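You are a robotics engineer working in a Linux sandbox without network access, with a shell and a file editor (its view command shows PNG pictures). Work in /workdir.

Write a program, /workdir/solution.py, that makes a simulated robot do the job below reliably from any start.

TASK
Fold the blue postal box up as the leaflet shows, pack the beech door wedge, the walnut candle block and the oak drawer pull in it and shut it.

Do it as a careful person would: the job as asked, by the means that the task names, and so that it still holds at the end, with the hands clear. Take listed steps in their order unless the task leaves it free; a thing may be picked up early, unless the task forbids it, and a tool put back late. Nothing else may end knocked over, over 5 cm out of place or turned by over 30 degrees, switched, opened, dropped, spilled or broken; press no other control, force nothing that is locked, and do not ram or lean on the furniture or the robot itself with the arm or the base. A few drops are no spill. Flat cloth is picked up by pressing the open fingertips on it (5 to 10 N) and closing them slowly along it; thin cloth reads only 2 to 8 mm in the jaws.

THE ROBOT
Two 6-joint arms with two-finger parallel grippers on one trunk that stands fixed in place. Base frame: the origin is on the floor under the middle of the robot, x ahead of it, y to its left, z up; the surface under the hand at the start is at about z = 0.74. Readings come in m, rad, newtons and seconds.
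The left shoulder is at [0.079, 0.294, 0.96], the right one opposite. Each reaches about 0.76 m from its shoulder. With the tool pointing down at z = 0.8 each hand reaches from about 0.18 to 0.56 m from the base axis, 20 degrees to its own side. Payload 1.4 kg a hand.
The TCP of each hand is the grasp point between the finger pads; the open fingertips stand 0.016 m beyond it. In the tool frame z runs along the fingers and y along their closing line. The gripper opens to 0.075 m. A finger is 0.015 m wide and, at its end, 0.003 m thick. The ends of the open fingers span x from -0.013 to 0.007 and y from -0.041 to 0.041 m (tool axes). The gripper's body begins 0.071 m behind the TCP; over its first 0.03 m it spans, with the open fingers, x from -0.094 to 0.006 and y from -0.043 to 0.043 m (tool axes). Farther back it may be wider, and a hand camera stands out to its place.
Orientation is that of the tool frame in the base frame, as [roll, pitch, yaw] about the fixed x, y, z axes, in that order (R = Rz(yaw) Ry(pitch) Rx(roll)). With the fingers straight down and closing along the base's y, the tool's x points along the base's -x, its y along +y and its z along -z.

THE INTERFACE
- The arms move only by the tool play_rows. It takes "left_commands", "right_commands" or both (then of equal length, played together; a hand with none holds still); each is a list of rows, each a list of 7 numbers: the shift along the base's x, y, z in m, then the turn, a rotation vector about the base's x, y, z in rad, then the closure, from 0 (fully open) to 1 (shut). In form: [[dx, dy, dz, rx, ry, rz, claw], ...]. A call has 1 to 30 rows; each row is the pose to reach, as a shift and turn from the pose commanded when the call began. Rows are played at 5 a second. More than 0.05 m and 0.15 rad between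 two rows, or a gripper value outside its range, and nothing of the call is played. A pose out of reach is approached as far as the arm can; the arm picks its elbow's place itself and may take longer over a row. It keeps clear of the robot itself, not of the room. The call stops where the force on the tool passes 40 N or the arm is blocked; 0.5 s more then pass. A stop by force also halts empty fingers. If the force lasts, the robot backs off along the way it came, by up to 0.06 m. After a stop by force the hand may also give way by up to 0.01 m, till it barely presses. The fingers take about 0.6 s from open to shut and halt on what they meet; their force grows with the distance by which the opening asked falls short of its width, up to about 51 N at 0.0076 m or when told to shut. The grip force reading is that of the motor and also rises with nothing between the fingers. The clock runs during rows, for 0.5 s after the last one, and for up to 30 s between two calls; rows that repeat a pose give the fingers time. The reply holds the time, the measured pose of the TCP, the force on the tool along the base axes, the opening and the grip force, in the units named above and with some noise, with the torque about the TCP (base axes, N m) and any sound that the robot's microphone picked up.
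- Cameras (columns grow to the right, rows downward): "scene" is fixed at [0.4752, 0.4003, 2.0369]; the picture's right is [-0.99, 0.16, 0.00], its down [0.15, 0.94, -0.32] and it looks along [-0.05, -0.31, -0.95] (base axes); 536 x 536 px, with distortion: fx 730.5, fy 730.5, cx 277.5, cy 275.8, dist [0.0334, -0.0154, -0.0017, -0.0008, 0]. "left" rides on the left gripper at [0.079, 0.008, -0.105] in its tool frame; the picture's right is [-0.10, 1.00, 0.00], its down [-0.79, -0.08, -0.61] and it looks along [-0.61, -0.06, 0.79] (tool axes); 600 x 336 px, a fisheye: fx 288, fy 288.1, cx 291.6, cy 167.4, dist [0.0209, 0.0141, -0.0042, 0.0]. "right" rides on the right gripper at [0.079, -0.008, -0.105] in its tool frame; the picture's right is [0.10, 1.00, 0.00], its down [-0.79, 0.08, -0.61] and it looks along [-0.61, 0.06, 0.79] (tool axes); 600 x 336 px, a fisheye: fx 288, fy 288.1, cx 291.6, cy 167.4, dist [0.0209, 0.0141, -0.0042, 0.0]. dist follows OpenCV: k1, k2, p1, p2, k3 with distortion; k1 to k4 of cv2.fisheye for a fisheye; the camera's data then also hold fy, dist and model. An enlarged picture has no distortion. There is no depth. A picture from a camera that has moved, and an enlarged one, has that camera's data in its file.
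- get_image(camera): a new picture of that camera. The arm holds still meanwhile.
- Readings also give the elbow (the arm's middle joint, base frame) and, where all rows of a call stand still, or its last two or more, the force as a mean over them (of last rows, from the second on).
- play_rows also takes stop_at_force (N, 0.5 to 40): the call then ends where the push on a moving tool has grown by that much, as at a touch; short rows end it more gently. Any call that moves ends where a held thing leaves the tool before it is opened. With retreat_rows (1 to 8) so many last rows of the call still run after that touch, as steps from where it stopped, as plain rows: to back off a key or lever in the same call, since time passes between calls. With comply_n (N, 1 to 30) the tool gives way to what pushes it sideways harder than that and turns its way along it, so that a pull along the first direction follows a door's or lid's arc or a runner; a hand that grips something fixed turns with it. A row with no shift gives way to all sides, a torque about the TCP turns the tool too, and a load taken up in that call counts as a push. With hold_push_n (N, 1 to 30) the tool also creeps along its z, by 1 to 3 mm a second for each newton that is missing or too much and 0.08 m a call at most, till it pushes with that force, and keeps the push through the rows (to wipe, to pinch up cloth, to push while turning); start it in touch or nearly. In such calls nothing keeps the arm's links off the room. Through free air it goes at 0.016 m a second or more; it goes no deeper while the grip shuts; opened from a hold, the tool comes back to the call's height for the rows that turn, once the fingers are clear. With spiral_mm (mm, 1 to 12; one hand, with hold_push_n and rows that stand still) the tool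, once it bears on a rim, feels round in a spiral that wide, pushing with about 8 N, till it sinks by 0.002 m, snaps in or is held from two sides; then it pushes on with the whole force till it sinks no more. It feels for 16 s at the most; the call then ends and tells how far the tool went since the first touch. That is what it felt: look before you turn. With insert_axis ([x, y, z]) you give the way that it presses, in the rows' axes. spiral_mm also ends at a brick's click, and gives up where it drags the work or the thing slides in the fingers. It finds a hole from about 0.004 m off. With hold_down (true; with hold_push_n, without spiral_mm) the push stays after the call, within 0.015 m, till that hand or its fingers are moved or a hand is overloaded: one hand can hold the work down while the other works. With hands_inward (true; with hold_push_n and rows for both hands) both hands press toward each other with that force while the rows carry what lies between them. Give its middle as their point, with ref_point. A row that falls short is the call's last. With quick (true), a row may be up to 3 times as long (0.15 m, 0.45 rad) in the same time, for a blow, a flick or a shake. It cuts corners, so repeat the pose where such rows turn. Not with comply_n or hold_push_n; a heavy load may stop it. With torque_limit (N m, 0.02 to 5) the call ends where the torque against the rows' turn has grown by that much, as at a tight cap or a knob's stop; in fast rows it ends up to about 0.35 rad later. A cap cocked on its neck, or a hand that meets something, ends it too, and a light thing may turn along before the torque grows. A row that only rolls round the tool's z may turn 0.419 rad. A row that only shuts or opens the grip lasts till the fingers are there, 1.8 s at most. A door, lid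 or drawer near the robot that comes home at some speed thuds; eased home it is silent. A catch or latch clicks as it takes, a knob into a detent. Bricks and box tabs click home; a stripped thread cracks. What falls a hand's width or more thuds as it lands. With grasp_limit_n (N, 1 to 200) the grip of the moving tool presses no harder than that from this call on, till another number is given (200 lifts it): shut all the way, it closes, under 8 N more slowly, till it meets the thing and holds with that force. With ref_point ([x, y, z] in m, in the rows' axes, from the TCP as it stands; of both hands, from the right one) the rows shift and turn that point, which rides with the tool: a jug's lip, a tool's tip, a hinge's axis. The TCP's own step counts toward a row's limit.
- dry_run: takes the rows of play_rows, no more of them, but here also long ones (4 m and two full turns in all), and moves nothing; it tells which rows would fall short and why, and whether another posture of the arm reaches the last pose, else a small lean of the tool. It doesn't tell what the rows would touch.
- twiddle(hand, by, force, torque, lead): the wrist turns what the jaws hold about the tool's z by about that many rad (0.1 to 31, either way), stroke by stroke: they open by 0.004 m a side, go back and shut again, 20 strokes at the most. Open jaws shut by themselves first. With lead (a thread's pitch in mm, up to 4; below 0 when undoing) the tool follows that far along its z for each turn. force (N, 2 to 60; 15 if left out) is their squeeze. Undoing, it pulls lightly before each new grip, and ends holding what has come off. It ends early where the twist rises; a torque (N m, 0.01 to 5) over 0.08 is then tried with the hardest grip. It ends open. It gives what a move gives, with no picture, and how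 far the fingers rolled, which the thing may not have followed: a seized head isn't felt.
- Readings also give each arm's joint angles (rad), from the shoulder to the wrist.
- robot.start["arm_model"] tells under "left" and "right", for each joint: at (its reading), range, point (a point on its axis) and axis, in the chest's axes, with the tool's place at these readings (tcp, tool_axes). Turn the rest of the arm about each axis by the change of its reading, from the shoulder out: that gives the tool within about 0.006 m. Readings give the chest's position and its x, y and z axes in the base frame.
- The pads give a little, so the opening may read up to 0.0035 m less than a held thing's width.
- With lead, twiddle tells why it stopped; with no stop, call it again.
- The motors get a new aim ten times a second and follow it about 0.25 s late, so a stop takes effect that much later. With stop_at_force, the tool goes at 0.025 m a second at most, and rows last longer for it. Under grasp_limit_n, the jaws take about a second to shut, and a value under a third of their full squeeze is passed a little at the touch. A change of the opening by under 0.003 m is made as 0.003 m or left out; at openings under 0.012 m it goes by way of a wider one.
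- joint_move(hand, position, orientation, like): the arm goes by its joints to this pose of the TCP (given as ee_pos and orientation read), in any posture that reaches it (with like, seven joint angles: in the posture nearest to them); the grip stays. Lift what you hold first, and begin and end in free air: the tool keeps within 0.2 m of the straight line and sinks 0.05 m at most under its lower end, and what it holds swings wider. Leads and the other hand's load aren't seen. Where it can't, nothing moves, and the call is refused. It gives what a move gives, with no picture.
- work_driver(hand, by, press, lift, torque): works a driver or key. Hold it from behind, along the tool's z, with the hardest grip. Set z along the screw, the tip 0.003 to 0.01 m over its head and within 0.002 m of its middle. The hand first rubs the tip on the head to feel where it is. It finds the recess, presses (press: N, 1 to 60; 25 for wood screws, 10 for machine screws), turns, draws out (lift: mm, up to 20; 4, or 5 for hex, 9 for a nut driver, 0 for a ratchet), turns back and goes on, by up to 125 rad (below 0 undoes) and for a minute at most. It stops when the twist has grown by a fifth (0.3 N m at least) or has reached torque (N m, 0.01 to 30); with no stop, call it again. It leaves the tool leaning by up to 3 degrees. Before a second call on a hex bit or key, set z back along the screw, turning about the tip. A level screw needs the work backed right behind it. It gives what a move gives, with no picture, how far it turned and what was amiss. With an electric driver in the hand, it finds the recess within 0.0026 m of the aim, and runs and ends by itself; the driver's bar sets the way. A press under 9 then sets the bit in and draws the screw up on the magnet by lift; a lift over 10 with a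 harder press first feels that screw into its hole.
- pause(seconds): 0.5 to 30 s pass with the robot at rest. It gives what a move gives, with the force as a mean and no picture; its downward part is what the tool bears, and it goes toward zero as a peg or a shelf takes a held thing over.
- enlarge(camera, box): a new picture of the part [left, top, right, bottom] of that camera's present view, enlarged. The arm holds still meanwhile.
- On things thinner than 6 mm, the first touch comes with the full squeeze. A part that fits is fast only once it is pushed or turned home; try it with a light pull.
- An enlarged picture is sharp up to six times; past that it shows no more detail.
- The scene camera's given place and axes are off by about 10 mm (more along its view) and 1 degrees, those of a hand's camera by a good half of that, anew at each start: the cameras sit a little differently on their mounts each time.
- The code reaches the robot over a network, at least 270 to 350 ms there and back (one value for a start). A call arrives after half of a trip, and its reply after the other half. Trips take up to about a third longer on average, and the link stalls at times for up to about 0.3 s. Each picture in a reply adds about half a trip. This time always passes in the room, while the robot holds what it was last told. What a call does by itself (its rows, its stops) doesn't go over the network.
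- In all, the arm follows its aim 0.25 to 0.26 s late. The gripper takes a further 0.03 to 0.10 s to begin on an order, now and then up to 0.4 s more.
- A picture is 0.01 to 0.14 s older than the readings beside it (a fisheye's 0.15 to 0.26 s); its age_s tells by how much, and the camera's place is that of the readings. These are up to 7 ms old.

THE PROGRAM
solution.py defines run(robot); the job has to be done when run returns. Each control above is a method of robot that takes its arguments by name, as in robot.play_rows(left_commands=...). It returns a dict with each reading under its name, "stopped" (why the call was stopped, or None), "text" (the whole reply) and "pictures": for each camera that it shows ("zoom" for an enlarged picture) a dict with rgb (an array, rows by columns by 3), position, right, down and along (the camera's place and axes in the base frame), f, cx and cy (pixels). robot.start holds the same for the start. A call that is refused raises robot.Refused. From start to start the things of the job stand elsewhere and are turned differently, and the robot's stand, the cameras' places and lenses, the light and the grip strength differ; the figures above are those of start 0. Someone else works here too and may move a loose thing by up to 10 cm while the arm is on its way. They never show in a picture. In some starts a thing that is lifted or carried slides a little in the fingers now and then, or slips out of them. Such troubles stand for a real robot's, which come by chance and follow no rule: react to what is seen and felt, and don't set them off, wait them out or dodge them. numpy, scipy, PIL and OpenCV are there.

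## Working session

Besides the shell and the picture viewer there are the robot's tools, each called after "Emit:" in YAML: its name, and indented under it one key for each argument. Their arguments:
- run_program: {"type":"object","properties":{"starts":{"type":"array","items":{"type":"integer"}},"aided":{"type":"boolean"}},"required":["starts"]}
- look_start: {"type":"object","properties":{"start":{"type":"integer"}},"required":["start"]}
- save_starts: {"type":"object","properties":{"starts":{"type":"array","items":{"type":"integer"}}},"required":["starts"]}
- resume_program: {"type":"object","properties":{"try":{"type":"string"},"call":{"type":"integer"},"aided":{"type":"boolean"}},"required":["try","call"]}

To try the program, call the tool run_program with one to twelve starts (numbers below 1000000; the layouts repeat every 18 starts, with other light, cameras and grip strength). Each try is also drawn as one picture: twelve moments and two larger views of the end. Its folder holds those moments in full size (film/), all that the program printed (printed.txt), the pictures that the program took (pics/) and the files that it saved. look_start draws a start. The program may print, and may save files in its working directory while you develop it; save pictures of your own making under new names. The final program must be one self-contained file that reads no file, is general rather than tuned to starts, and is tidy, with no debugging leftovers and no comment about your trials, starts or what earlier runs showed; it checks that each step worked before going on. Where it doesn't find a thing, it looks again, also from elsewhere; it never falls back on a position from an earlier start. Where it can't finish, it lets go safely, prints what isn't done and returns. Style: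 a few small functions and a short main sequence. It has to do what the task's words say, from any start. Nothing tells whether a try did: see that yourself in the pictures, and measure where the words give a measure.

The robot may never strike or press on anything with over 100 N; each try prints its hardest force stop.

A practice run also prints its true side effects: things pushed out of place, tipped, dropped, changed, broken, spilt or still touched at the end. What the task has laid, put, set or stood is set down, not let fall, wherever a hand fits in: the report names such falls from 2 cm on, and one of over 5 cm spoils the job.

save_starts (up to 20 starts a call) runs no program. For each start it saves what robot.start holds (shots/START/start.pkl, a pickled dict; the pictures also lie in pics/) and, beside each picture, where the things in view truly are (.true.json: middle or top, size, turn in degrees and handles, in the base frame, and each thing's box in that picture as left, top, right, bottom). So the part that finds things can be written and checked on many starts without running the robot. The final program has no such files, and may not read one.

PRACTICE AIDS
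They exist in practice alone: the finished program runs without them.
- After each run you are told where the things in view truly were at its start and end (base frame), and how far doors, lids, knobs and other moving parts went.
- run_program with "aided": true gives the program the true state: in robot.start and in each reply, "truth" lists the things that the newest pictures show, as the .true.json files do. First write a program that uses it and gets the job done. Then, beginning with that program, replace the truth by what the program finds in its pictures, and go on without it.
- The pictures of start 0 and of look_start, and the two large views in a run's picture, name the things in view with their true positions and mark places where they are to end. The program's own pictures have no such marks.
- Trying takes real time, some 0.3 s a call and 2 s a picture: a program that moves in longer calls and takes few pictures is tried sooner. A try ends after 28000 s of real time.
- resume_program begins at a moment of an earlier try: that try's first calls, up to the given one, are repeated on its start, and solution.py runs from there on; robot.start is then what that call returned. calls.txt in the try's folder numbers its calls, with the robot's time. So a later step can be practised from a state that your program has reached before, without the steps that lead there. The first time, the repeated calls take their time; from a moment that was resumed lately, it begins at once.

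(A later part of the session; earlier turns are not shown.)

```bash
cd /workdir && wc -l src/*.py && cat src/k_fold.py
```

```text
   105 src/a_base.py
   149 src/b_arm.py
    60 src/c_cam.py
   112 src/d_box.py
   159 src/dev.py
   316 src/e_see.py
   161 src/f_move.py
    62 src/g_shape.py
   176 src/h_plan.py
   218 src/i_bench.py
   119 src/j_setup.py
   396 src/k_fold.py
   217 src/l_pack.py
   183 src/m_lid.py
    39 src/n_main.py
  2472 total


# ---------------------------------------------------------------- side walls, wings and flap

# For each kind of panel: how far it is bent (degrees), for how long (s), and at what angle it must rest at least.
FOLDS = {"side": (150, 12, 77), "ear": (158, 5, 84), "wing": (165, 5, 92), "flap": (100, 0.5, 42)}


def kind(name):
    return name.strip("+-").split()[-1]


def sprung(angle):
    """Where a crease comes to rest that was bent so far."""
    return 0.57 * (angle - rad(12))


def stays_up(bench, name):
    """Whether a panel rests steeply enough; a little less will do each time that it has been bent again."""
    return bench.box.angles[name] > rad(FOLDS[kind(name)][2] - 3 * max(bench.bends[name] - 1, 0))


def fold_each(bench, names, task_of, fold):
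    """Folds panels till they stay up, always the one within the best reach first."""
    for _ in range(3 * len(names)):
        names = [name for name in names if not stays_up(bench, name)]
        if not names:
            return
        tasks = [task_of(bench.box, name) for name in names]
        fold(bench, bench.plan(max(tasks, key=lambda task: bench.plan_at(bench.box.T, task).room)))
    raise Failed("a panel doesn't stay up")


class Nip:
    """The jaws stand across a crease: the inner finger pins the card, the outer one takes the panel up and over."""

    def __init__(self, name, yaw, pitch, along):
        self.name, self.yaw, self.pitch, self.along = name, yaw, pitch, along

    def stroke(self, box, back, rolls, widths, press=0, lift=0, inward=0, height=0, squeeze=0, speed=0.05):
        """The inner finger stands so far back from the crease, and the hand rolls about its tip."""
        rolls, widths, press, lift, inward, height = np.broadcast_arrays(*map(np.atleast_1d, (rolls, widths, press, lift, inward, height)))
        none = np.zeros(len(rolls))
        R = leaning(self.yaw + none, np.pi + none, rolls) @ about(1, self.pitch)
        points = np.c_[none - back, none + self.along, CARD / 2 + height + corner_drop(R) + 0.002 * np.sin(rolls).clip(0)]
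        pushes = np.c_[-inward, none, lift - press, none, -(press + lift) * widths / 2 * np.cos(rolls), none]
        return stroke(box.crease(self.name), R, points, widths, pushes, speed, -X)._replace(widths=widths - squeeze)


def nip_task(box, name):
    middle, aside = (0.225 * box.crease(name)[1, 1], 0.02) if kind(name) == "wing" else (0, 0.04)
    nips = [Nip(name, yaw, pitch, middle + along) for along in (0, aside, -aside) for yaw in rad([90, -90]) for pitch in rad([0, 15, -15])]
    return Task([Work([n.stroke(box, 0.025, 0, JAW, height=0.055), n.stroke(box, 0.025, rad([0, 30, 15]), [0.07, 0.06, 0.02], 28, 4, 4)],
                      None, None, n.pitch ** 2 / 25, n) for n in nips], [name])


def nip_over(bench, arm, nip, back, roll):
    """Shuts the jaws on a raised panel till it is bent as far as its kind needs, and keeps it so."""
    bend, dwell, _ = FOLDS[kind(nip.name)]
    bend = rad(bend)
    last = max(back * np.cos(roll) + depth(nip.name) * np.cos(bend - roll) + 0.0015, back * np.sin(bend) / np.sin(bend - roll))
    widths = np.linspace(arm.width, min(last, arm.width), 5)[1:]
    rolls = np.interp(widths, [back, back + 0.02], [roll, roll if roll > 0.5 else roll / 2])
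    bench.do(arm, nip.stroke(bench.box, back, rolls, widths, 25, inward=3, speed=0.02), grasp_limit_n=15)
    bench.hands.wait(dwell)
    bench.box.angles[nip.name] = sprung(bend)
    bench.bends[nip.name] += 1


def nip_once(bench, arm, nip, dig):
    """Bends a panel a stage further: first by friction at its edge, then from below. The outer finger presses down with dig."""
    box, r, rest = bench.box, depth(nip.name), bench.box.angles[nip.name]
    flat, tilt = rest < rad(4), rad(-2.5)
    back = min(JAW - r * np.cos(rest) - 0.005, r + 0.004)
    log("NIP", nip.name, round(np.degrees(rest)), 12, 2, "dig", dig, "toward %.2f" % ((box.T @ box.crease(nip.name))[:2, 0] @ unit((arm.tip()[:3, 3] - arm.foot)[:2])), "far %.2f" % np.linalg.norm((arm.tip()[:3, 3] - arm.foot)[:2]), "pitch %.0f" % np.degrees(nip.pitch))
    edge, roll, least = back + r * np.cos(rest), np.arctan2(0.013, back), rest - rad(6)
    bench.expect(nip.name, 2 * rest + rad(8), least, rad(112))
    bench.do(arm, chain(nip.stroke(box, back, tilt, JAW, height=[0.012, 0.005]),
                        nip.stroke(box, back, tilt, [JAW, edge, edge, edge], [3, 6, 14, 21], [-1, -3, -dig, -dig]),
                        nip.stroke(box, back, tilt, edge, 25, -dig * flat, np.linspace(0, 2, 4), squeeze=0.008)),
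             grasp_limit_n=12 if flat else 10)
    if rest < rad(45):
        back = np.clip(arm.width + 0.001 - r * np.cos(rest), back - 0.008, back)
        rolls = np.linspace(0, 5.8 * r if flat else rad(30), 4)
        widths = back * np.cos(rolls) + r * np.cos(np.arcsin(np.minimum(np.sin(rest) + back / r * np.sin(rolls), 0.8)))
        bench.do(arm, nip.stroke(box, back, rolls, widths, 28, [2, 5, 4, 4], 2, squeeze=0.011, speed=0.03))
        roll = rolls[-1]
        if flat and arm.width > widths[-1] - 0.0065:        # the edge didn't slip, which is easier felt than seen
            least = rad(6)
    if rest > rad(32):
        nip_over(bench, arm, nip, back, roll)
    widths = np.minimum(arm.width + np.array([0.005, 0.03, JAW, JAW]), JAW)
    bench.do(arm, chain(nip.stroke(box, back, roll * np.array([1, 1, 0.5, 0]), widths, [24, 15, 10, 2]),
                        nip.stroke(box, back, 0, JAW, height=[0.004, 0.025])))
    bench.look(arm)
    bench.box.angles[nip.name] = max(bench.box.angles[nip.name], least)


def nip_up(bench, plan):
    """Raises a panel with one hand, till it stays up."""
    arm, nip = plan.arm, plan.work.how
    bench.begin(plan)
    rests = [-1, -1, -1, bench.box.angles[nip.name]]
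    while rests[-1] > rests[-4] + rad(3) and not stays_up(bench, nip.name):
        nip_once(bench, arm, nip, 6 if rests[-1] < rad(4) and len(rests) % 2 else 3)
        rests.append(bench.box.angles[nip.name])
    bench.hands.line(arm, [raised(arm.tip(arm.goal), 0.045)], grasp_limit_n=200)
    if not stays_up(bench, nip.name):
        raise Failed("a panel doesn't come up")


# ---------------------------------------------------------------- the ears

class Ear:
    """The jaws stand astride an ear and turn with it about its crease, from the angle first to the angle last."""

    def __init__(self, name, flip, lean, first, last):
        self.name, self.flip, self.lean, self.first, self.last = name, flip, lean, first, last
        self.cost = 0.012 * (last < rad(140)) + 0.016 * (rad(FOLDS["ear"][0]) - last) + 0.005 * np.linalg.norm(lean) + 0.008 * first

    def stroke(self, box, angles, width, height=0.032, slack=0):
        """With slack, the jaws allow for the side wall's leaning out."""
        side = "side" + self.name[-1]
        frame = box.folded({side: np.pi / 2}).crease(self.name)
        out = arc(1, angles) @ frame[:3, :3].T
        yaw = azimuth(arc(self.flip, np.maximum(angles, self.first)) @ frame[:3, :3].T)
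        width = width + 0.03 * np.sin(self.first - np.array(angles)).clip(0)
        points = frame[:3, 3] * [1, 1, 0] + (0.039 + 0.005 * self.flip) * out + np.multiply.outer(height + 0 * yaw, Z)
        points += np.multiply.outer(slack * 0.045 * np.cos(box.angles[side]), PANELS[side][2])
        return Stroke(pose(upright(yaw) @ about(1, -(heading(yaw) @ self.lean)), points), width + 0 * yaw, wrench(0 * points), 0.07)

    def entering(self, box, above):
        return self.stroke(box, [box.angles[self.name]] * 2, 0.044, np.array([above, 0.032]), np.array([1, 0.7]))


def ear_task(box, name):
    side, end = 1 if name[-1] == "+" else -1, 1 if name[0] == "b" else -1
    holds = presses([[u, v, CARD] for u, v in ((-0.03 * side, -0.04 * end), (0, -0.11 * end), (0.05, -0.17), (-0.05, -0.17),
                                               (0.06, 0.18), (-0.06, 0.18), (0.06, 0.27), (-0.06, 0.27))])
    start, until = box.angles[name], rad(FOLDS["ear"][0])
    ears = [Ear(name, flip, lean, first, last) for last in (until, rad(144), rad(110)) if last > min(1.75 * start + 0.3, until - 0.01)
            for first in (0, rad(45)) for flip in (1, -1) for lean in (0 * X, 0.3 * X, -0.3 * X, 0.3 * Y, -0.3 * Y)
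            if last < until or lean[1] * end <= 0]      # leant over the crease, a finger would push the side wall out
    return Task([Work([ear.entering(box, 0.075), ear.stroke(box, np.linspace(start, ear.last, 7), 0.004),
                       ear.stroke(box, sprung(ear.last), 0.02, 0.075)], holds, -10 * Z, ear.cost, ear) for ear in ears],
                [name], [{name: angle} for angle in rad([45, 90, 135])])


def fold_ear(bench, plan):
    arm, ear = plan.arm, plan.work.how
    bench.begin(plan)
    box, start, rest = bench.box, bench.box.angles[ear.name], sprung(ear.last)
    bench.do(arm, ear.entering(box, 0.05))
    bench.expect(ear.name, rest, start - rad(6), rad(112))
    bench.hands.grip(arm, ear.stroke(box, start, 0.0035).widths[0])
    bench.do(arm, ear.stroke(box, np.linspace(start, ear.last, 12), 0.0035))
    bench.hands.wait(FOLDS["ear"][1] * (4 if rad(140) < ear.last < rad(150) else 1))
    bench.bends[ear.name] += ear.last > rad(140)
    bench.do(arm, chain(ear.stroke(box, np.linspace(ear.last, rest, 6), np.linspace(0.0035, 0.016, 6)), ear.stroke(box, rest, 0.02, 0.075)))
    bench.end(plan)


# ---------------------------------------------------------------- raising the front wall

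def behind_edge(front, bend, sink):
    """Where a fingertip stands behind the front wall's panels, so far under their far edge, in the frame of that wall's crease.

    The inner wall is turned by bend from the front wall."""
    slope = front + bend
    edge = arc(0.0508, front) + arc(0.0069, front + bend / 2) + arc(0.0491, slope) + arc(CARD / 2, slope - np.pi / 2)
    return edge - arc(sink, np.maximum(slope, np.pi / 2))


def bend_of(box):
    return box.angles["rim"] + box.angles["inner"]


def expect_front(bench, likely, most):
    """Tells the next look where the front wall may rest; its top may have been bent, too."""
    bench.box.angles["front"] = likely
    bench.guesses = [{"front": front, "rim": bend} for front in np.arange(0, most, rad(2.2)) for bend in rad(np.arange(0, 41, 4))]


class Pad:
    """The pad of the outer finger at the far edge of the front wall's panels, in the frame of that wall's crease."""
    r, lift, press, until = 0.1068, 2.6, 11, rad(70)

    def __init__(self, R, along):
        self.R, self.along = R, along * Y

    def stroke(self, box, points, pushes=(0, 0, 0), speed=0.06):
        return stroke(box.crease("front"), self.R, points + self.along + corner_drop(self.R) * Z, 0.04, pushes, speed, X)

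    def beside(self, *heights):
        return (self.r + 0.007) * X + np.outer(np.array(heights) - CARD / 2, Z)

    def lifting(self, box):
        """Lands beside the flat panels, presses on their edge and takes it up by friction."""
        up = rad([2, 10, 25, 45])
        pushes = arc(-self.press * np.array([1, 1, 0.7, 0.4]), 0.9 * up) + arc(self.lift * np.array([0.3, 0.8, 1, 1]), 0.9 * up + np.pi / 2)
        return [self.stroke(box, self.beside(0.015, 0.004, 0, 0), np.outer([0, 0, -3, -4], Z), 0.05),
                self.stroke(box, self.beside(0, 0, 0) - 0.007 * X, [[-4, 0, -3], [-8, 0, -3], [-self.press, 0, -2]], 0.02),
                self.stroke(box, arc(self.r - 0.003, up) - CARD / 2 * Z, pushes, 0.04), self.stroke(box, self.beside(0.04))]

    def entering(self, box):
        """Gets under the raised edge."""
        return [self.stroke(box, self.beside(0.03, 0.003, 0.001), speed=0.06),
                self.stroke(box, self.beside(0.001, 0.001) - 0.007 * X, np.outer([-2, -self.lift - 1], X), 0.03)]

    def behind(self, box, fronts):
        """Where the pad's end is with the wall pushed to these angles, and its top giving way a little."""
        return behind_edge(fronts, bend_of(box) + rad(16), np.interp(fronts, rad([0, 30]), [0.007, 0.011]))

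    def bending(self, box, fronts, offset=0):
        chords = fronts + bend_of(box) / 2 + rad(8)
        inward, onward = np.interp(chords, rad([10, 30, 55, 75]), [1.3, 1, 0.4, 0]), np.interp(chords, rad([35, 80]), [1.1, 0.7])
        return self.stroke(box, self.behind(box, fronts) + offset, self.lift * (arc(-inward, chords) + arc(onward, chords + np.pi / 2)))

    def leaving(self, box):
        back = self.behind(box, np.linspace(self.until - rad(10), rad(17), 5))
        return self.stroke(box, np.vstack([back, back[-1] * X + (self.r + 0.025) * Z]), speed=0.08)


def front_task(box):
    frame, works = box.crease("front"), []
    for along in (0, 0.018, -0.018):
        holds = presses(apply(frame, [[-back, along + aside, CARD / 2] for back in (0.085, 0.11) for aside in (0, 0.018, -0.018)]))
        for yaw in (np.pi / 2, -np.pi / 2):
            for pitch in rad([0, 15, -15]):
                pad = Pad(leaning(yaw, 0, rad(5)) @ about(1, pitch), along)
                strokes = [pad.stroke(box, pad.beside(0.05)), pad.lifting(box)[2], pad.bending(box, rad([50, 70])), pad.leaving(box)]
                works.append(Work(strokes, holds, 0.6 * pad.press * frame[:3, 0] - 20 * Z, abs(pitch) / 140, pad))
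    return Task(works, family("front"), [{"front": angle} for angle in rad([45, 60, 80])])


def break_front(bench, arm, pad):
    """Breaks the front wall's crease, so that a fingertip fits under the far edge."""
    for _ in range(5):
        if bench.box.angles["front"] + bend_of(bench.box) / 2 > rad(7):
            return
        expect_front(bench, rad(10), rad(24))
        for s in pad.lifting(bench.box):
            bench.do(arm, s, hold=20)
        bench.look(arm)
    raise Failed("the front wall doesn't come up")


def raise_front(bench):
    """Bends the front wall up till it stays well off the table."""
    if bench.box.angles["front"] > rad(22):
        return
    plan = bench.plan(front_task(bench.box))
    arm, pad = plan.arm, plan.work.how
    bench.begin(plan)
    break_front(bench, arm, pad)
    box, offset = bench.box, np.zeros(3)
    fronts = np.linspace(box.angles["front"] - rad(6), pad.until, 5)
    expect_front(bench, sprung(pad.until), rad(46))
    for s in pad.entering(box):
        bench.do(arm, s, hold=HOLD)
    for step in np.c_[fronts[:-1], fronts[1:]]:
        bench.do(arm, pad.bending(box, step, offset), hold=HOLD)
        offset += 0.5 * (pad.behind(box, step)[1] - bench.place(arm, "front", 1)) * [1, 0, 1]
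    bench.do(arm, pad.leaving(bench.box), hold=10)
    bench.end(plan)
    if bench.box.angles["front"] < rad(22):
        raise Failed("the front wall doesn't stay up")


# ---------------------------------------------------------------- rolling the inner wall over the ears

ROLLED = {name: rad(angle) for name, angle in (("front", 90), ("rim", 81), ("inner", 98), ("side+", 89), ("side-", 89),
                                               ("front ear+", 90), ("front ear-", 90))}


class Roller:
    """The inner finger raises the front wall and rolls its top over the ears, while the outer one backs the wall."""

    def __init__(self, R, anew):
        self.R, self.lean = R, rad(26) * anew       # anew: the top is bent over from an earlier try

    def stroke(self, box, points, widths, pushes=(0, 0, 0), speed=0.06, side=0 * X, lean=0.0):
        return stroke(box.crease("front"), about(1, lean) @ self.R, np.array(points) + corner_drop(self.R) * Z, widths, pushes, speed, side)

    def on_top(self, bends, front=np.pi / 2):
        """Where the inner finger is with the inner wall turned so far: at first near the rim, whose crease has to give first."""
        sink = np.interp(bends, rad([100, 125, 145]), [0.029, 0.017, 0.012])
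        return behind_edge(front, bends, sink) + np.outer(np.interp(bends, rad([60, 120]), [0.003, 0]), X)

    def raising(self, box):
        """Comes down behind the wall and pushes it upright; over a bent top, the inner finger has to be lifted after that."""
        angles = np.linspace(box.angles["front"], np.pi / 2, 4)
        if self.lean:
            x = arc(0.0508, angles)[:, 0]
            points = np.c_[np.r_[x[0] + [0.016, 0.016], x[1:] + 0.002, 0.002, 0.002], np.zeros(7), [0.11] + [0.036] * 6]
            return self.stroke(box, points, [JAW] * 6 + [0.046], np.outer([0, 0, 2, 3, 4, 4, 4], -X), side=X, lean=self.lean * (np.arange(7) > 4))
        points = self.on_top(bend_of(box) + 0 * angles, angles)
        start = [[0.017, 0, 0.04], [0.017, 0, 0.002]] + np.maximum(arc(0.054, angles[0]) - points[0], 0) * X
        return self.stroke(box, np.vstack([points[0] + start, points]), 0.045, np.vstack([0 * X, 0 * X, arc(1.5, angles + np.pi / 2)]), side=-X)

    def rolling(self, box, bend, front, height, offset=0):
        """From the given height of the inner finger on; the outer one closes in only once it is below the wall's top."""
        lean = np.clip((height - 0.036) / 0.04, 0, self.lean)
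        point = self.on_top(bend, front)
        push = arc(-np.interp(bend, rad([30, 70, 125]), [8.5, 7, 5]), bend) - np.interp(bend, rad([0, 50]), [3, 0]) * Z
        width = (0.002 + 0.0508 * np.cos(front) - point[0, 0]) / np.cos(lean) if height - 0.04 * lean < 0.043 else 0.05
        return self.stroke(box, point + offset, width, np.minimum(push, [2, 0, 9]), 0.04, -X, lean)

    def pinching(self, box, heights, press=0):
        return self.stroke(box, np.outer(heights, Z) - 0.0035 * X, 0, -press * Z, 0.03)

    def leaving(self, box):
        return self.stroke(box, np.outer([0.01, 0.015, 0.02, 0.09], Z), [0.03, 0.05, 0.07, 0.07], speed=0.08)

    def pressing(self, box, along, force):
        top = np.array([-0.006, along, 0.054])
        return self.stroke(box, top + np.outer([0.012, 0, 0, 0, 0, 0.012], Z), 0.003, np.outer([0, 2, force, force, 0, 0], -Z))


def roll_task(box):
    holds = presses([[u, v, CARD] for v in (0.05, 0.11, 0.18, 0.26) for u in (0, 0.02, -0.02)])
    rollers = [Roller(upright(yaw) @ about(1, pitch), bend_of(box) > rad(60)) for yaw in (np.pi / 2, -np.pi / 2) for pitch in rad([0, 15, -15, 30, -30])]
    return Task([Work([roller.raising(box), *(roller.rolling(box, bend, np.pi / 2, 0.04) for bend in rad([90, 160])), roller.leaving(box)],
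                      holds, np.array([0, -4.2, -HOLD]), abs(roller.R[2, 0]) / 140, roller) for roller in rollers],
                family("front"), [{"front": a, "rim": b, "inner": b} for a, b in rad([[45, 0], [90, 0], [90, 25], [90, 50]])])


def roll_to(bench, arm, roller, front, until, offset):
    """Bends the top in steps, each from where the finger has got to, with the front wall at a given angle; gives the last stroke."""
    bends = rad(np.arange(181))
    for _ in range(12):
        place = bench.place(arm, "front", -1) * [1, 0, 1]
        bend = bends[np.linalg.norm(roller.on_top(bends, front) - place, axis=1).argmin()]
        log("   BEND", round(np.degrees(front)), round(np.degrees(bend)), "place", np.round(place * 1e3)[::2], "offset", np.round(offset * 1e3)[::2])
        if bend > until:
            return True
        aim = min(bend + rad(15 if rad(68) < bend < rad(115) else 25), until + rad(12))
        bench.do(arm, roller.rolling(bench.box, aim, front, place[2], offset), hold=HOLD)
        offset += 0.5 * (roller.on_top(aim, front)[0] - bench.place(arm, "front", -1)) * [1, 0, 1]
        offset.clip([-0.018, 0, -0.028], [0.025, 0, 0.01], offset)
    return False


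def press_ears(bench, arm, roller, offset):
    """Presses the top down on the ears, which rights the side walls; the front wall is drawn off, lest it jam them."""
    place = bench.place(arm, "front", -1) * [1, 0, 1]
    out, farthest = min(place[0] + 0.003, -0.018), -0.015
    for _ in range(9):
        aim = np.array([out, 0, place[2] - 0.006])
        bench.do(arm, roller.stroke(bench.box, aim + offset, 0.05, [0.5, 0, -7], 0.04, -X), hold=HOLD)
        place = bench.place(arm, "front", -1) * [1, 0, 1]
        log("   PRESS place", np.round(place * 1e3)[::2], "out", round(out * 1e3), "offset", np.round(offset * 1e3)[::2])
        offset += (aim - place) * [0.9, 0, 0.5]
        if place[2] < 0.045:
            break
        if place[2] > aim[2] + 0.0035:
            out = np.clip(place[0] + 0.003, out, farthest)


def roll_over(bench, arm, roller):
    """Turns the inner wall down over the ears and pinches it upright."""
    box, offset = bench.box, np.zeros(3)
    bench.do(arm, roller.raising(box), hold=HOLD)
    if not roller.lean and roll_to(bench, arm, roller, np.pi / 2, rad(68), offset):
        press_ears(bench, arm, roller, offset)
    if roll_to(bench, arm, roller, rad(87), rad(142), offset):
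        bench.do(arm, roller.stroke(box, [[-0.012, 0, 0.01]], 0.03, -3 * Z), hold=HOLD)
        bench.hands.wait(2)
        bench.hands.grip(arm, 0)
        bench.do(arm, roller.pinching(box, [0.012, 0.018, 0.018], -4), hold=10)
        bench.hands.grip(arm, 0, grasp_limit_n=9)       # held gently, the tabs drop into the mouths of their slots
        bench.do(arm, roller.pinching(box, [0.018, 0.007, 0.007], 5), hold=10)
        bench.hands.wait(2)
        bench.hands.grip(arm, 0.016, grasp_limit_n=200)
    bench.do(arm, roller.leaving(box), hold=10)
    bench.box = box.folded({name: ROLLED[name] for name in ("front", "rim", "inner")})
    bench.guesses = [ROLLED] + [{"front": f, "rim": b, "inner": b} for f in rad(np.arange(36, 76, 3)) for b in rad(np.arange(0, 58, 3))]
    bench.look(arm)


def roll_front(bench):
    """Rolls the front wall's top over the ears, and presses on it till both tabs have clicked home."""
    plan = bench.plan(roll_task(bench.box))
    arm, roller = plan.arm, plan.work.how
    bench.begin(plan)
    if bench.box.angles["front"] < rad(80):
        roll_over(bench, arm, roller)
        bench.hands.clicks *= bench.box.angles["front"] > rad(80)
    for along, force in ((0, 16), (0.045, 24), (-0.045, 24), (0, 30)):
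        if bench.hands.clicks < 2 and bench.box.angles["front"] > rad(80):
            with suppress(Failed):
                bench.do(arm, roller.pressing(bench.box, along, force), hold=10)
    bench.end(plan)
    if bench.hands.clicks < 2 or bench.box.angles["front"] < rad(80):
        raise Failed("the inner wall's tabs don't click home")
    bench.locked = ROLLED
```

```bash
cd /workdir && cat src/i_bench.py && cat src/n_main.py
```

```text
# ---------------------------------------------------------------- the bench

HOME = np.array([0.4, 0.0])      # where the middle of the blank is best worked on


def grown(block, by):
    return block[0], block[1] - by, block[2] + by


def item_block(name, T):
    return T, SIZES[name] * np.array([-0.5, -0.5, 0]), SIZES[name] * np.array([0.5, 0.5, 1])


class Bench:
    """The hands, and what is known of the things before them."""

    def __init__(self, robot):
        self.hands = Hands(robot)
        self.scene = np.eye(4)           # takes the scene camera's given pose to its true one
        self.box, self.guesses = Box(flat_pose(*TABLE_MIDDLE)), []      # guesses: angles that the next look may find
        self.locked = {}                 # angles of the creases that the folded walls hold fast
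        self.bends = Counter()           # how often each panel was bent all the way
        self.items, self.packed = {}, {}                                # poses on the table, and in the box
        self.leaflet, self.table, self.mirrors = [], None, [1, -1]
        self.margin = 0.03               # round all things, for as long as the arms' errors aren't known
        self.rng, self.whim = np.random.default_rng(0), 0.001           # whim: how much chance has to say in a plan

    def things(self, but=None):
        blocks = self.leaflet + [item_block(name, T) for name, T in self.items.items() if name != but]
        return [CHEST, COLUMN] + [grown(block, self.margin) for block in blocks]

    def contents(self):
        return [item_block(name, self.box.T @ T) for name, T in self.packed.items()]

    def scene_view(self, points=None, doubt=(0.003, 0.001)):
        """The scene camera's view, enlarged round some points if they are given."""
        picture = self.hands.robot.start["pictures"]["scene"]
        size = np.array(picture["rgb"].shape[1::-1])
        if points is None:
            picture = self.hands.picture("scene")
        else:
            pixels = project(picture, self.scene @ camera_pose(picture), points)
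            half = np.clip(np.ptp(pixels, axis=0).max() / 2 + 12, 45, size.min() / 2)
            middle = np.clip((pixels.min(0) + pixels.max(0)) / 2, half, size - half)
            picture = self.hands.enlarged(np.r_[middle - half, middle + half])
        return View(picture, self.scene @ camera_pose(picture), doubt)

    def hand_view(self, arm):
        self.hands.restate(arm)
        return View(self.hands.picture(arm.side), arm.camera(), (0.0007, 0.003))

    def expect(self, name, likely, low, high):
        """Tells the next look at what angle a crease is likely to rest, and between which ones for sure."""
        self.box.angles[name] = likely
        self.guesses = [{name: angle} for angle in np.arange(max(low, 0), high, 0.002 / min(depth(name) * len(family(name)), 0.12))]

    def look(self, arm=None):
        """Finds the box's place and angles anew, above all as a hand in free air sees them; gives how far it has moved."""
        views = [self.hand_view(arm)] if arm else []
        views.append(self.scene_view(apply(self.box.T, self.box.corners())))
        box, share = track(views, self.box, self.guesses, self.locked)
        if share < 0.45:
            views.append(self.scene_view())
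            rough = find_box(views, self.box, place_of(self.box.T), [0.15, 0.15, rad(48)])
            box, share = max([(box, share)] + [track(views, rough, self.guesses, self.locked) for _ in [rough] if rough], key=lambda found: found[1])
        if share < 0.2:
            raise Failed("the box isn't to be seen")
        moved = np.abs(apply(inv(self.box.T) @ box.T, self.box.corners()) - self.box.corners()).max()
        self.box, self.guesses = box, []
        return moved

    def travel(self, poses, widths=None):
        """Takes hands through free air to poses, or to joint angles."""
        goals = {arm: arm.solve(T)[0] if np.ndim(T) == 2 else T for arm, T in poses.items()}
        self.hands.swing(route(self.hands.arms, goals, widths or {}, self.things(), self.box.blocks(), self.rng), widths)

    def stand_by(self):
        self.travel({arm: standby(arm) for arm in self.hands.arms})

    def let_go(self):
        """Takes both hands back from whatever they touch, and out of the way."""
        for arm in self.hands.arms:
            if arm.tip()[2, 3] < TABLE + 0.12:
                self.hands.grip(arm, arm.width + 0.012, grasp_limit_n=200)
                with suppress(Failed):
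                    self.hands.withdraw(arm, HOVER)
        self.stand_by()

    def plan_at(self, T, task):
        """The best plan for a task with the box standing at T."""
        return choose(self.hands.arms, Box(T, self.box.angles), self.things(), self.table, task)

    def free_ways(self, starts, ends, slack=0.001):
        """Whether the box can slide in a straight line from each of some places (x, y, yaw) to the other."""
        edges = apply(flat_pose(*np.linspace(starts, ends, 9).T), self.box.edges())
        clear = np.array([gaps((edges, 0.01), [grown(block, -0.01 * (X + Y))]).min(-1) for block in self.things()])
        return (clear >= np.minimum(clear[..., :1], [0] + [0.015] * 7 + [0.025]) - slack).all((0, -1))

    def places(self):
        """Where the box can slide to, what speaks against each place, and the first stop on the way there."""
        here = place_of(self.box.T)
        spots = np.r_[HOME, here[2]] + grid([0.14, 0.27, rad(72)], [0.02, 0.03, rad(12)])
        spots = spots[inside(self.table, apply(flat_pose(*spots.T), self.box.corners(["floor"]))).min(-1) > 0]
        spots = spots[gaps((apply(flat_pose(*spots.T), self.box.corners()), 0), self.things()).min(-1) > 0.015]
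        direct = self.free_ways(here, spots)
        stops, ways = spots.copy(), np.where(direct, np.linalg.norm((spots - here) * [1, 1, 0.2], axis=1), np.inf)
        for k in self.rng.permutation(np.flatnonzero(direct))[:12]:
            onward = 0.15 + ways[k] + np.linalg.norm((spots - spots[k]) * [1, 1, 0.2], axis=1)
            better = np.flatnonzero(onward < ways)
            better = better[self.free_ways(spots[k], spots[better])]
            stops[better], ways[better] = spots[k], onward[better]
        T, stops, ways = (values[ways < np.inf] for values in (flat_pose(*spots.T), flat_pose(*stops.T), ways))
        astray = np.linalg.norm(apply(T, [0.04 * Y])[:, 0, :2] - HOME, axis=1) + 0.2 * np.abs(T[:, 0, 1])
        return T, 0.025 * (ways + astray - astray.min(initial=1)), stops

    def better_place(self, task, room, enough):
        """Where the box is worth sliding next for a task that has so much room now, or None."""
        places, costs, stops = self.places()
        best = min(room + 0.003, enough) - 0.02 * (room < 0), None
        hope = np.minimum(hopes(self.hands.arms, places, self.table, task.works), 0.014) - costs
        for k in np.argsort(-hope)[:50]:
            if hope[k] < best[0] + 0.002:
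                break
            there = self.plan_at(places[k], task).room
            if there > room + 0.002 and min(there, 0.014) - costs[k] > best[0]:
                best = min(there, 0.014) - costs[k], stops[k]
        return best[1]

    def plan(self, task):
        """The best plan for a task, if need be after the box is slid to a better place."""
        task = task._replace(works=[work._replace(cost=work.cost + self.rng.uniform(0, self.whim)) for work in task.works])
        plan = self.plan_at(self.box.T, task)
        for enough in np.minimum(task.enough, [1, 0.001, 0.001, 0.001]):
            log("plan", task.moving[:1], plan.room, describe(plan))
            if plan.room >= enough or (place := self.better_place(task, plan.room, enough)) is None:
                break
            slide(self, place)
            plan = self.plan_at(self.box.T, task)
        if plan.room < -0.006:
            raise Failed("the hands have no room")
        return plan

    def begin(self, plan, gap=0):
        """Brings the working hand to its start, and has the other one press the card down or keep away."""
        arm, other, first = plan.arm, self.hands.other(plan.arm), plan.work.strokes[0]
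        aside = standby(other) if plan.hold is None else backed(self.box.T @ plan.hold, HOVER)
        self.travel({arm: self.box.T @ first.poses[0], other: aside}, {arm: first.widths[0], other: gap})
        if self.look(arm) > 0.03:
            raise Failed("the box has been moved")
        if plan.hold is not None:
            down = self.box.T @ plan.hold
            self.hands.line(other, [raised(backed(down, 0.004), 0.005), down, down, down], 0.06, push=np.outer([0, -1, -5, -10], Z))

    def do(self, arm, s, **options):
        """Makes a stroke; one that ends in free air is taken to its end even after a stop."""
        poses = self.box.T @ s.poses
        reply = self.hands.line(arm, poses, s.speed, s.widths, wrench(s.pushes, self.box.T[:3, :3]), **options)
        if reply["stopped"] and not s.pushes[-1].any():
            self.hands.line(arm, [arm.tip(), poses[-1]], s.speed, s.widths[-1], **options)

    def do_both(self, strokes):
        """Takes both hands at once to the ends of their strokes."""
        self.hands.together({arm: (self.box.T @ s.poses[-1], s.widths[-1], wrench(s.pushes[-1], self.box.T[:3, :3]))
                             for arm, s in strokes.items()})

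    def place(self, arm, name, side=0):
        """Where a hand's fingertips are in the frame of a crease: their middle, or the inner (-1) or outer (1) one."""
        T = inv(self.box.T @ self.box.crease(name)) @ arm.tip()
        return T[:3, 3] + side * T[:3, 1] * np.sign(T[0, 1]) * arm.width / 2 - corner_drop(T[:3, :3]) * Z

    def end(self, plan):
        """Has the holding hand let go, and looks at what has come of the work."""
        if plan.hold is not None:
            self.hands.withdraw(self.hands.other(plan.arm), HOVER)
        self.look(plan.arm)


def box_grips(bench):
    """Ways to take the box along, by a wall or by pressing on its floor: the fingertips' pose, opening and push."""
    box, grips = bench.box, []
    turns = [upright(yaw) @ about(1, pitch) for yaw in (np.pi / 2, -np.pi / 2) for pitch in rad([0, 25, -25])]
    for wall in ("side+", "side-"):
        if box.angles[wall] > rad(70):
            grips += [(box.crease(wall) @ pose(R, arc(0.033, box.angles[wall], along)[0]), 0.028, 0, wall)
                      for R in turns for along in (0, 0.04, -0.04)]
    if not grips:
        grips = [(pose(about(2, yaw) @ R, [u, v, CARD + corner_drop(R)]), 0.06, 13, "floor")
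                 for R in turns for yaw in rad([0, 45, 90, 135]) for u, v in ((0, 0), (0.04, 0), (-0.04, 0), (0, 0.04))]
    return [(T, width, press) for T, width, press, held in grips
            if gaps(hand_balls(width, box.T @ T), box.blocks(set(PANELS) - {held}) + bench.contents()).min() > 0.001]


def slide(bench, goal):
    """Slides the box to another place, unless a look shows that something has got in the way."""
    def way():
        return inv(bench.box.T) @ between(bench.box.T, goal, np.linspace(0, 1, 7))
    review(bench)
    here, works = place_of(bench.box.T), []
    if not bench.free_ways(here, here + wrap(place_of(goal) - here), 0.005):
        return
    for grip, width, press in box_grips(bench):
        poses = np.array([raised(grip, 0.05), *(way() @ grip), raised(way()[-1] @ grip, 0.05)])
        works.append(Work([Stroke(poses, np.full(9, width), wrench(np.outer([0] + [-press] * 7 + [0], Z)), 0.08)],
                          None, None, 0.002 * abs(grip[2, 0]), (grip, width, press)))
    plan = bench.plan(Task(works, NAMES, enough=-1))
    hands, arm, (grip, width, press) = bench.hands, plan.arm, plan.work.how
    bench.begin(plan)
    poses = bench.box.T @ way() @ grip
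    hands.line(arm, [raised(poses[0], 0.005), poses[0], poses[0]], 0.07, push=np.outer([0, 0.2, 1], -press * Z))
    if not press:
        hands.grip(arm, 0, grasp_limit_n=15)
    bench.box.T = goal
    hands.line(arm, poses, 0.07, push=press * (0.25 * unit(poses[-1, :3, 3] - poses[0, :3, 3] + 0.01 * Z) - Z))
    hands.grip(arm, width, grasp_limit_n=200)
    hands.withdraw(arm, 0.05)
    bench.look(arm)


# ---------------------------------------------------------------- the job

STEPS = [("finding the things", calibrate),
         ("folding the side walls up", lambda bench: fold_each(bench, ["side+", "side-"], nip_task, nip_up)),
         ("folding the ears in", lambda bench: fold_each(bench, [name for name in NAMES if kind(name) == "ear"], ear_task, fold_ear)),
         ("folding the front wall up", raise_front),
         ("rolling the inner wall in", roll_front),
         ("folding the wings and the flap up", lambda bench: fold_each(bench, ["wing+", "wing-", "flap"], nip_task, nip_up)),
         ("folding the back wall up", raise_back),
         ("packing the drawer pull", partial(pack, "oak")),
         ("packing the door wedge", partial(pack, "beech")),
         ("packing the candle block", partial(pack, "walnut")),
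         ("shutting the lid", shut_lid)]


def attempt(bench, step, tries=5):
    """Does a step; where it goes wrong, lets go, looks again and starts it over. Tells whether it got done."""
    for k in range(tries):
        bench.whim = 0.012 if k else 0.001
        try:
            if k:
                bench.let_go()
            if k and step is not calibrate:
                bench.look()
            step(bench)
            return True
        except (Failed, bench.hands.robot.Refused) as trouble:
            print(trouble)
    return False


def run(robot):
    bench = Bench(robot)
    left = list(dropwhile(lambda step: attempt(bench, step[1]), STEPS))
    with suppress(Failed, robot.Refused):
        bench.let_go()
    print("Not done: " + ", ".join(what for what, _ in left) if left else "The box is folded, packed and shut.")
```

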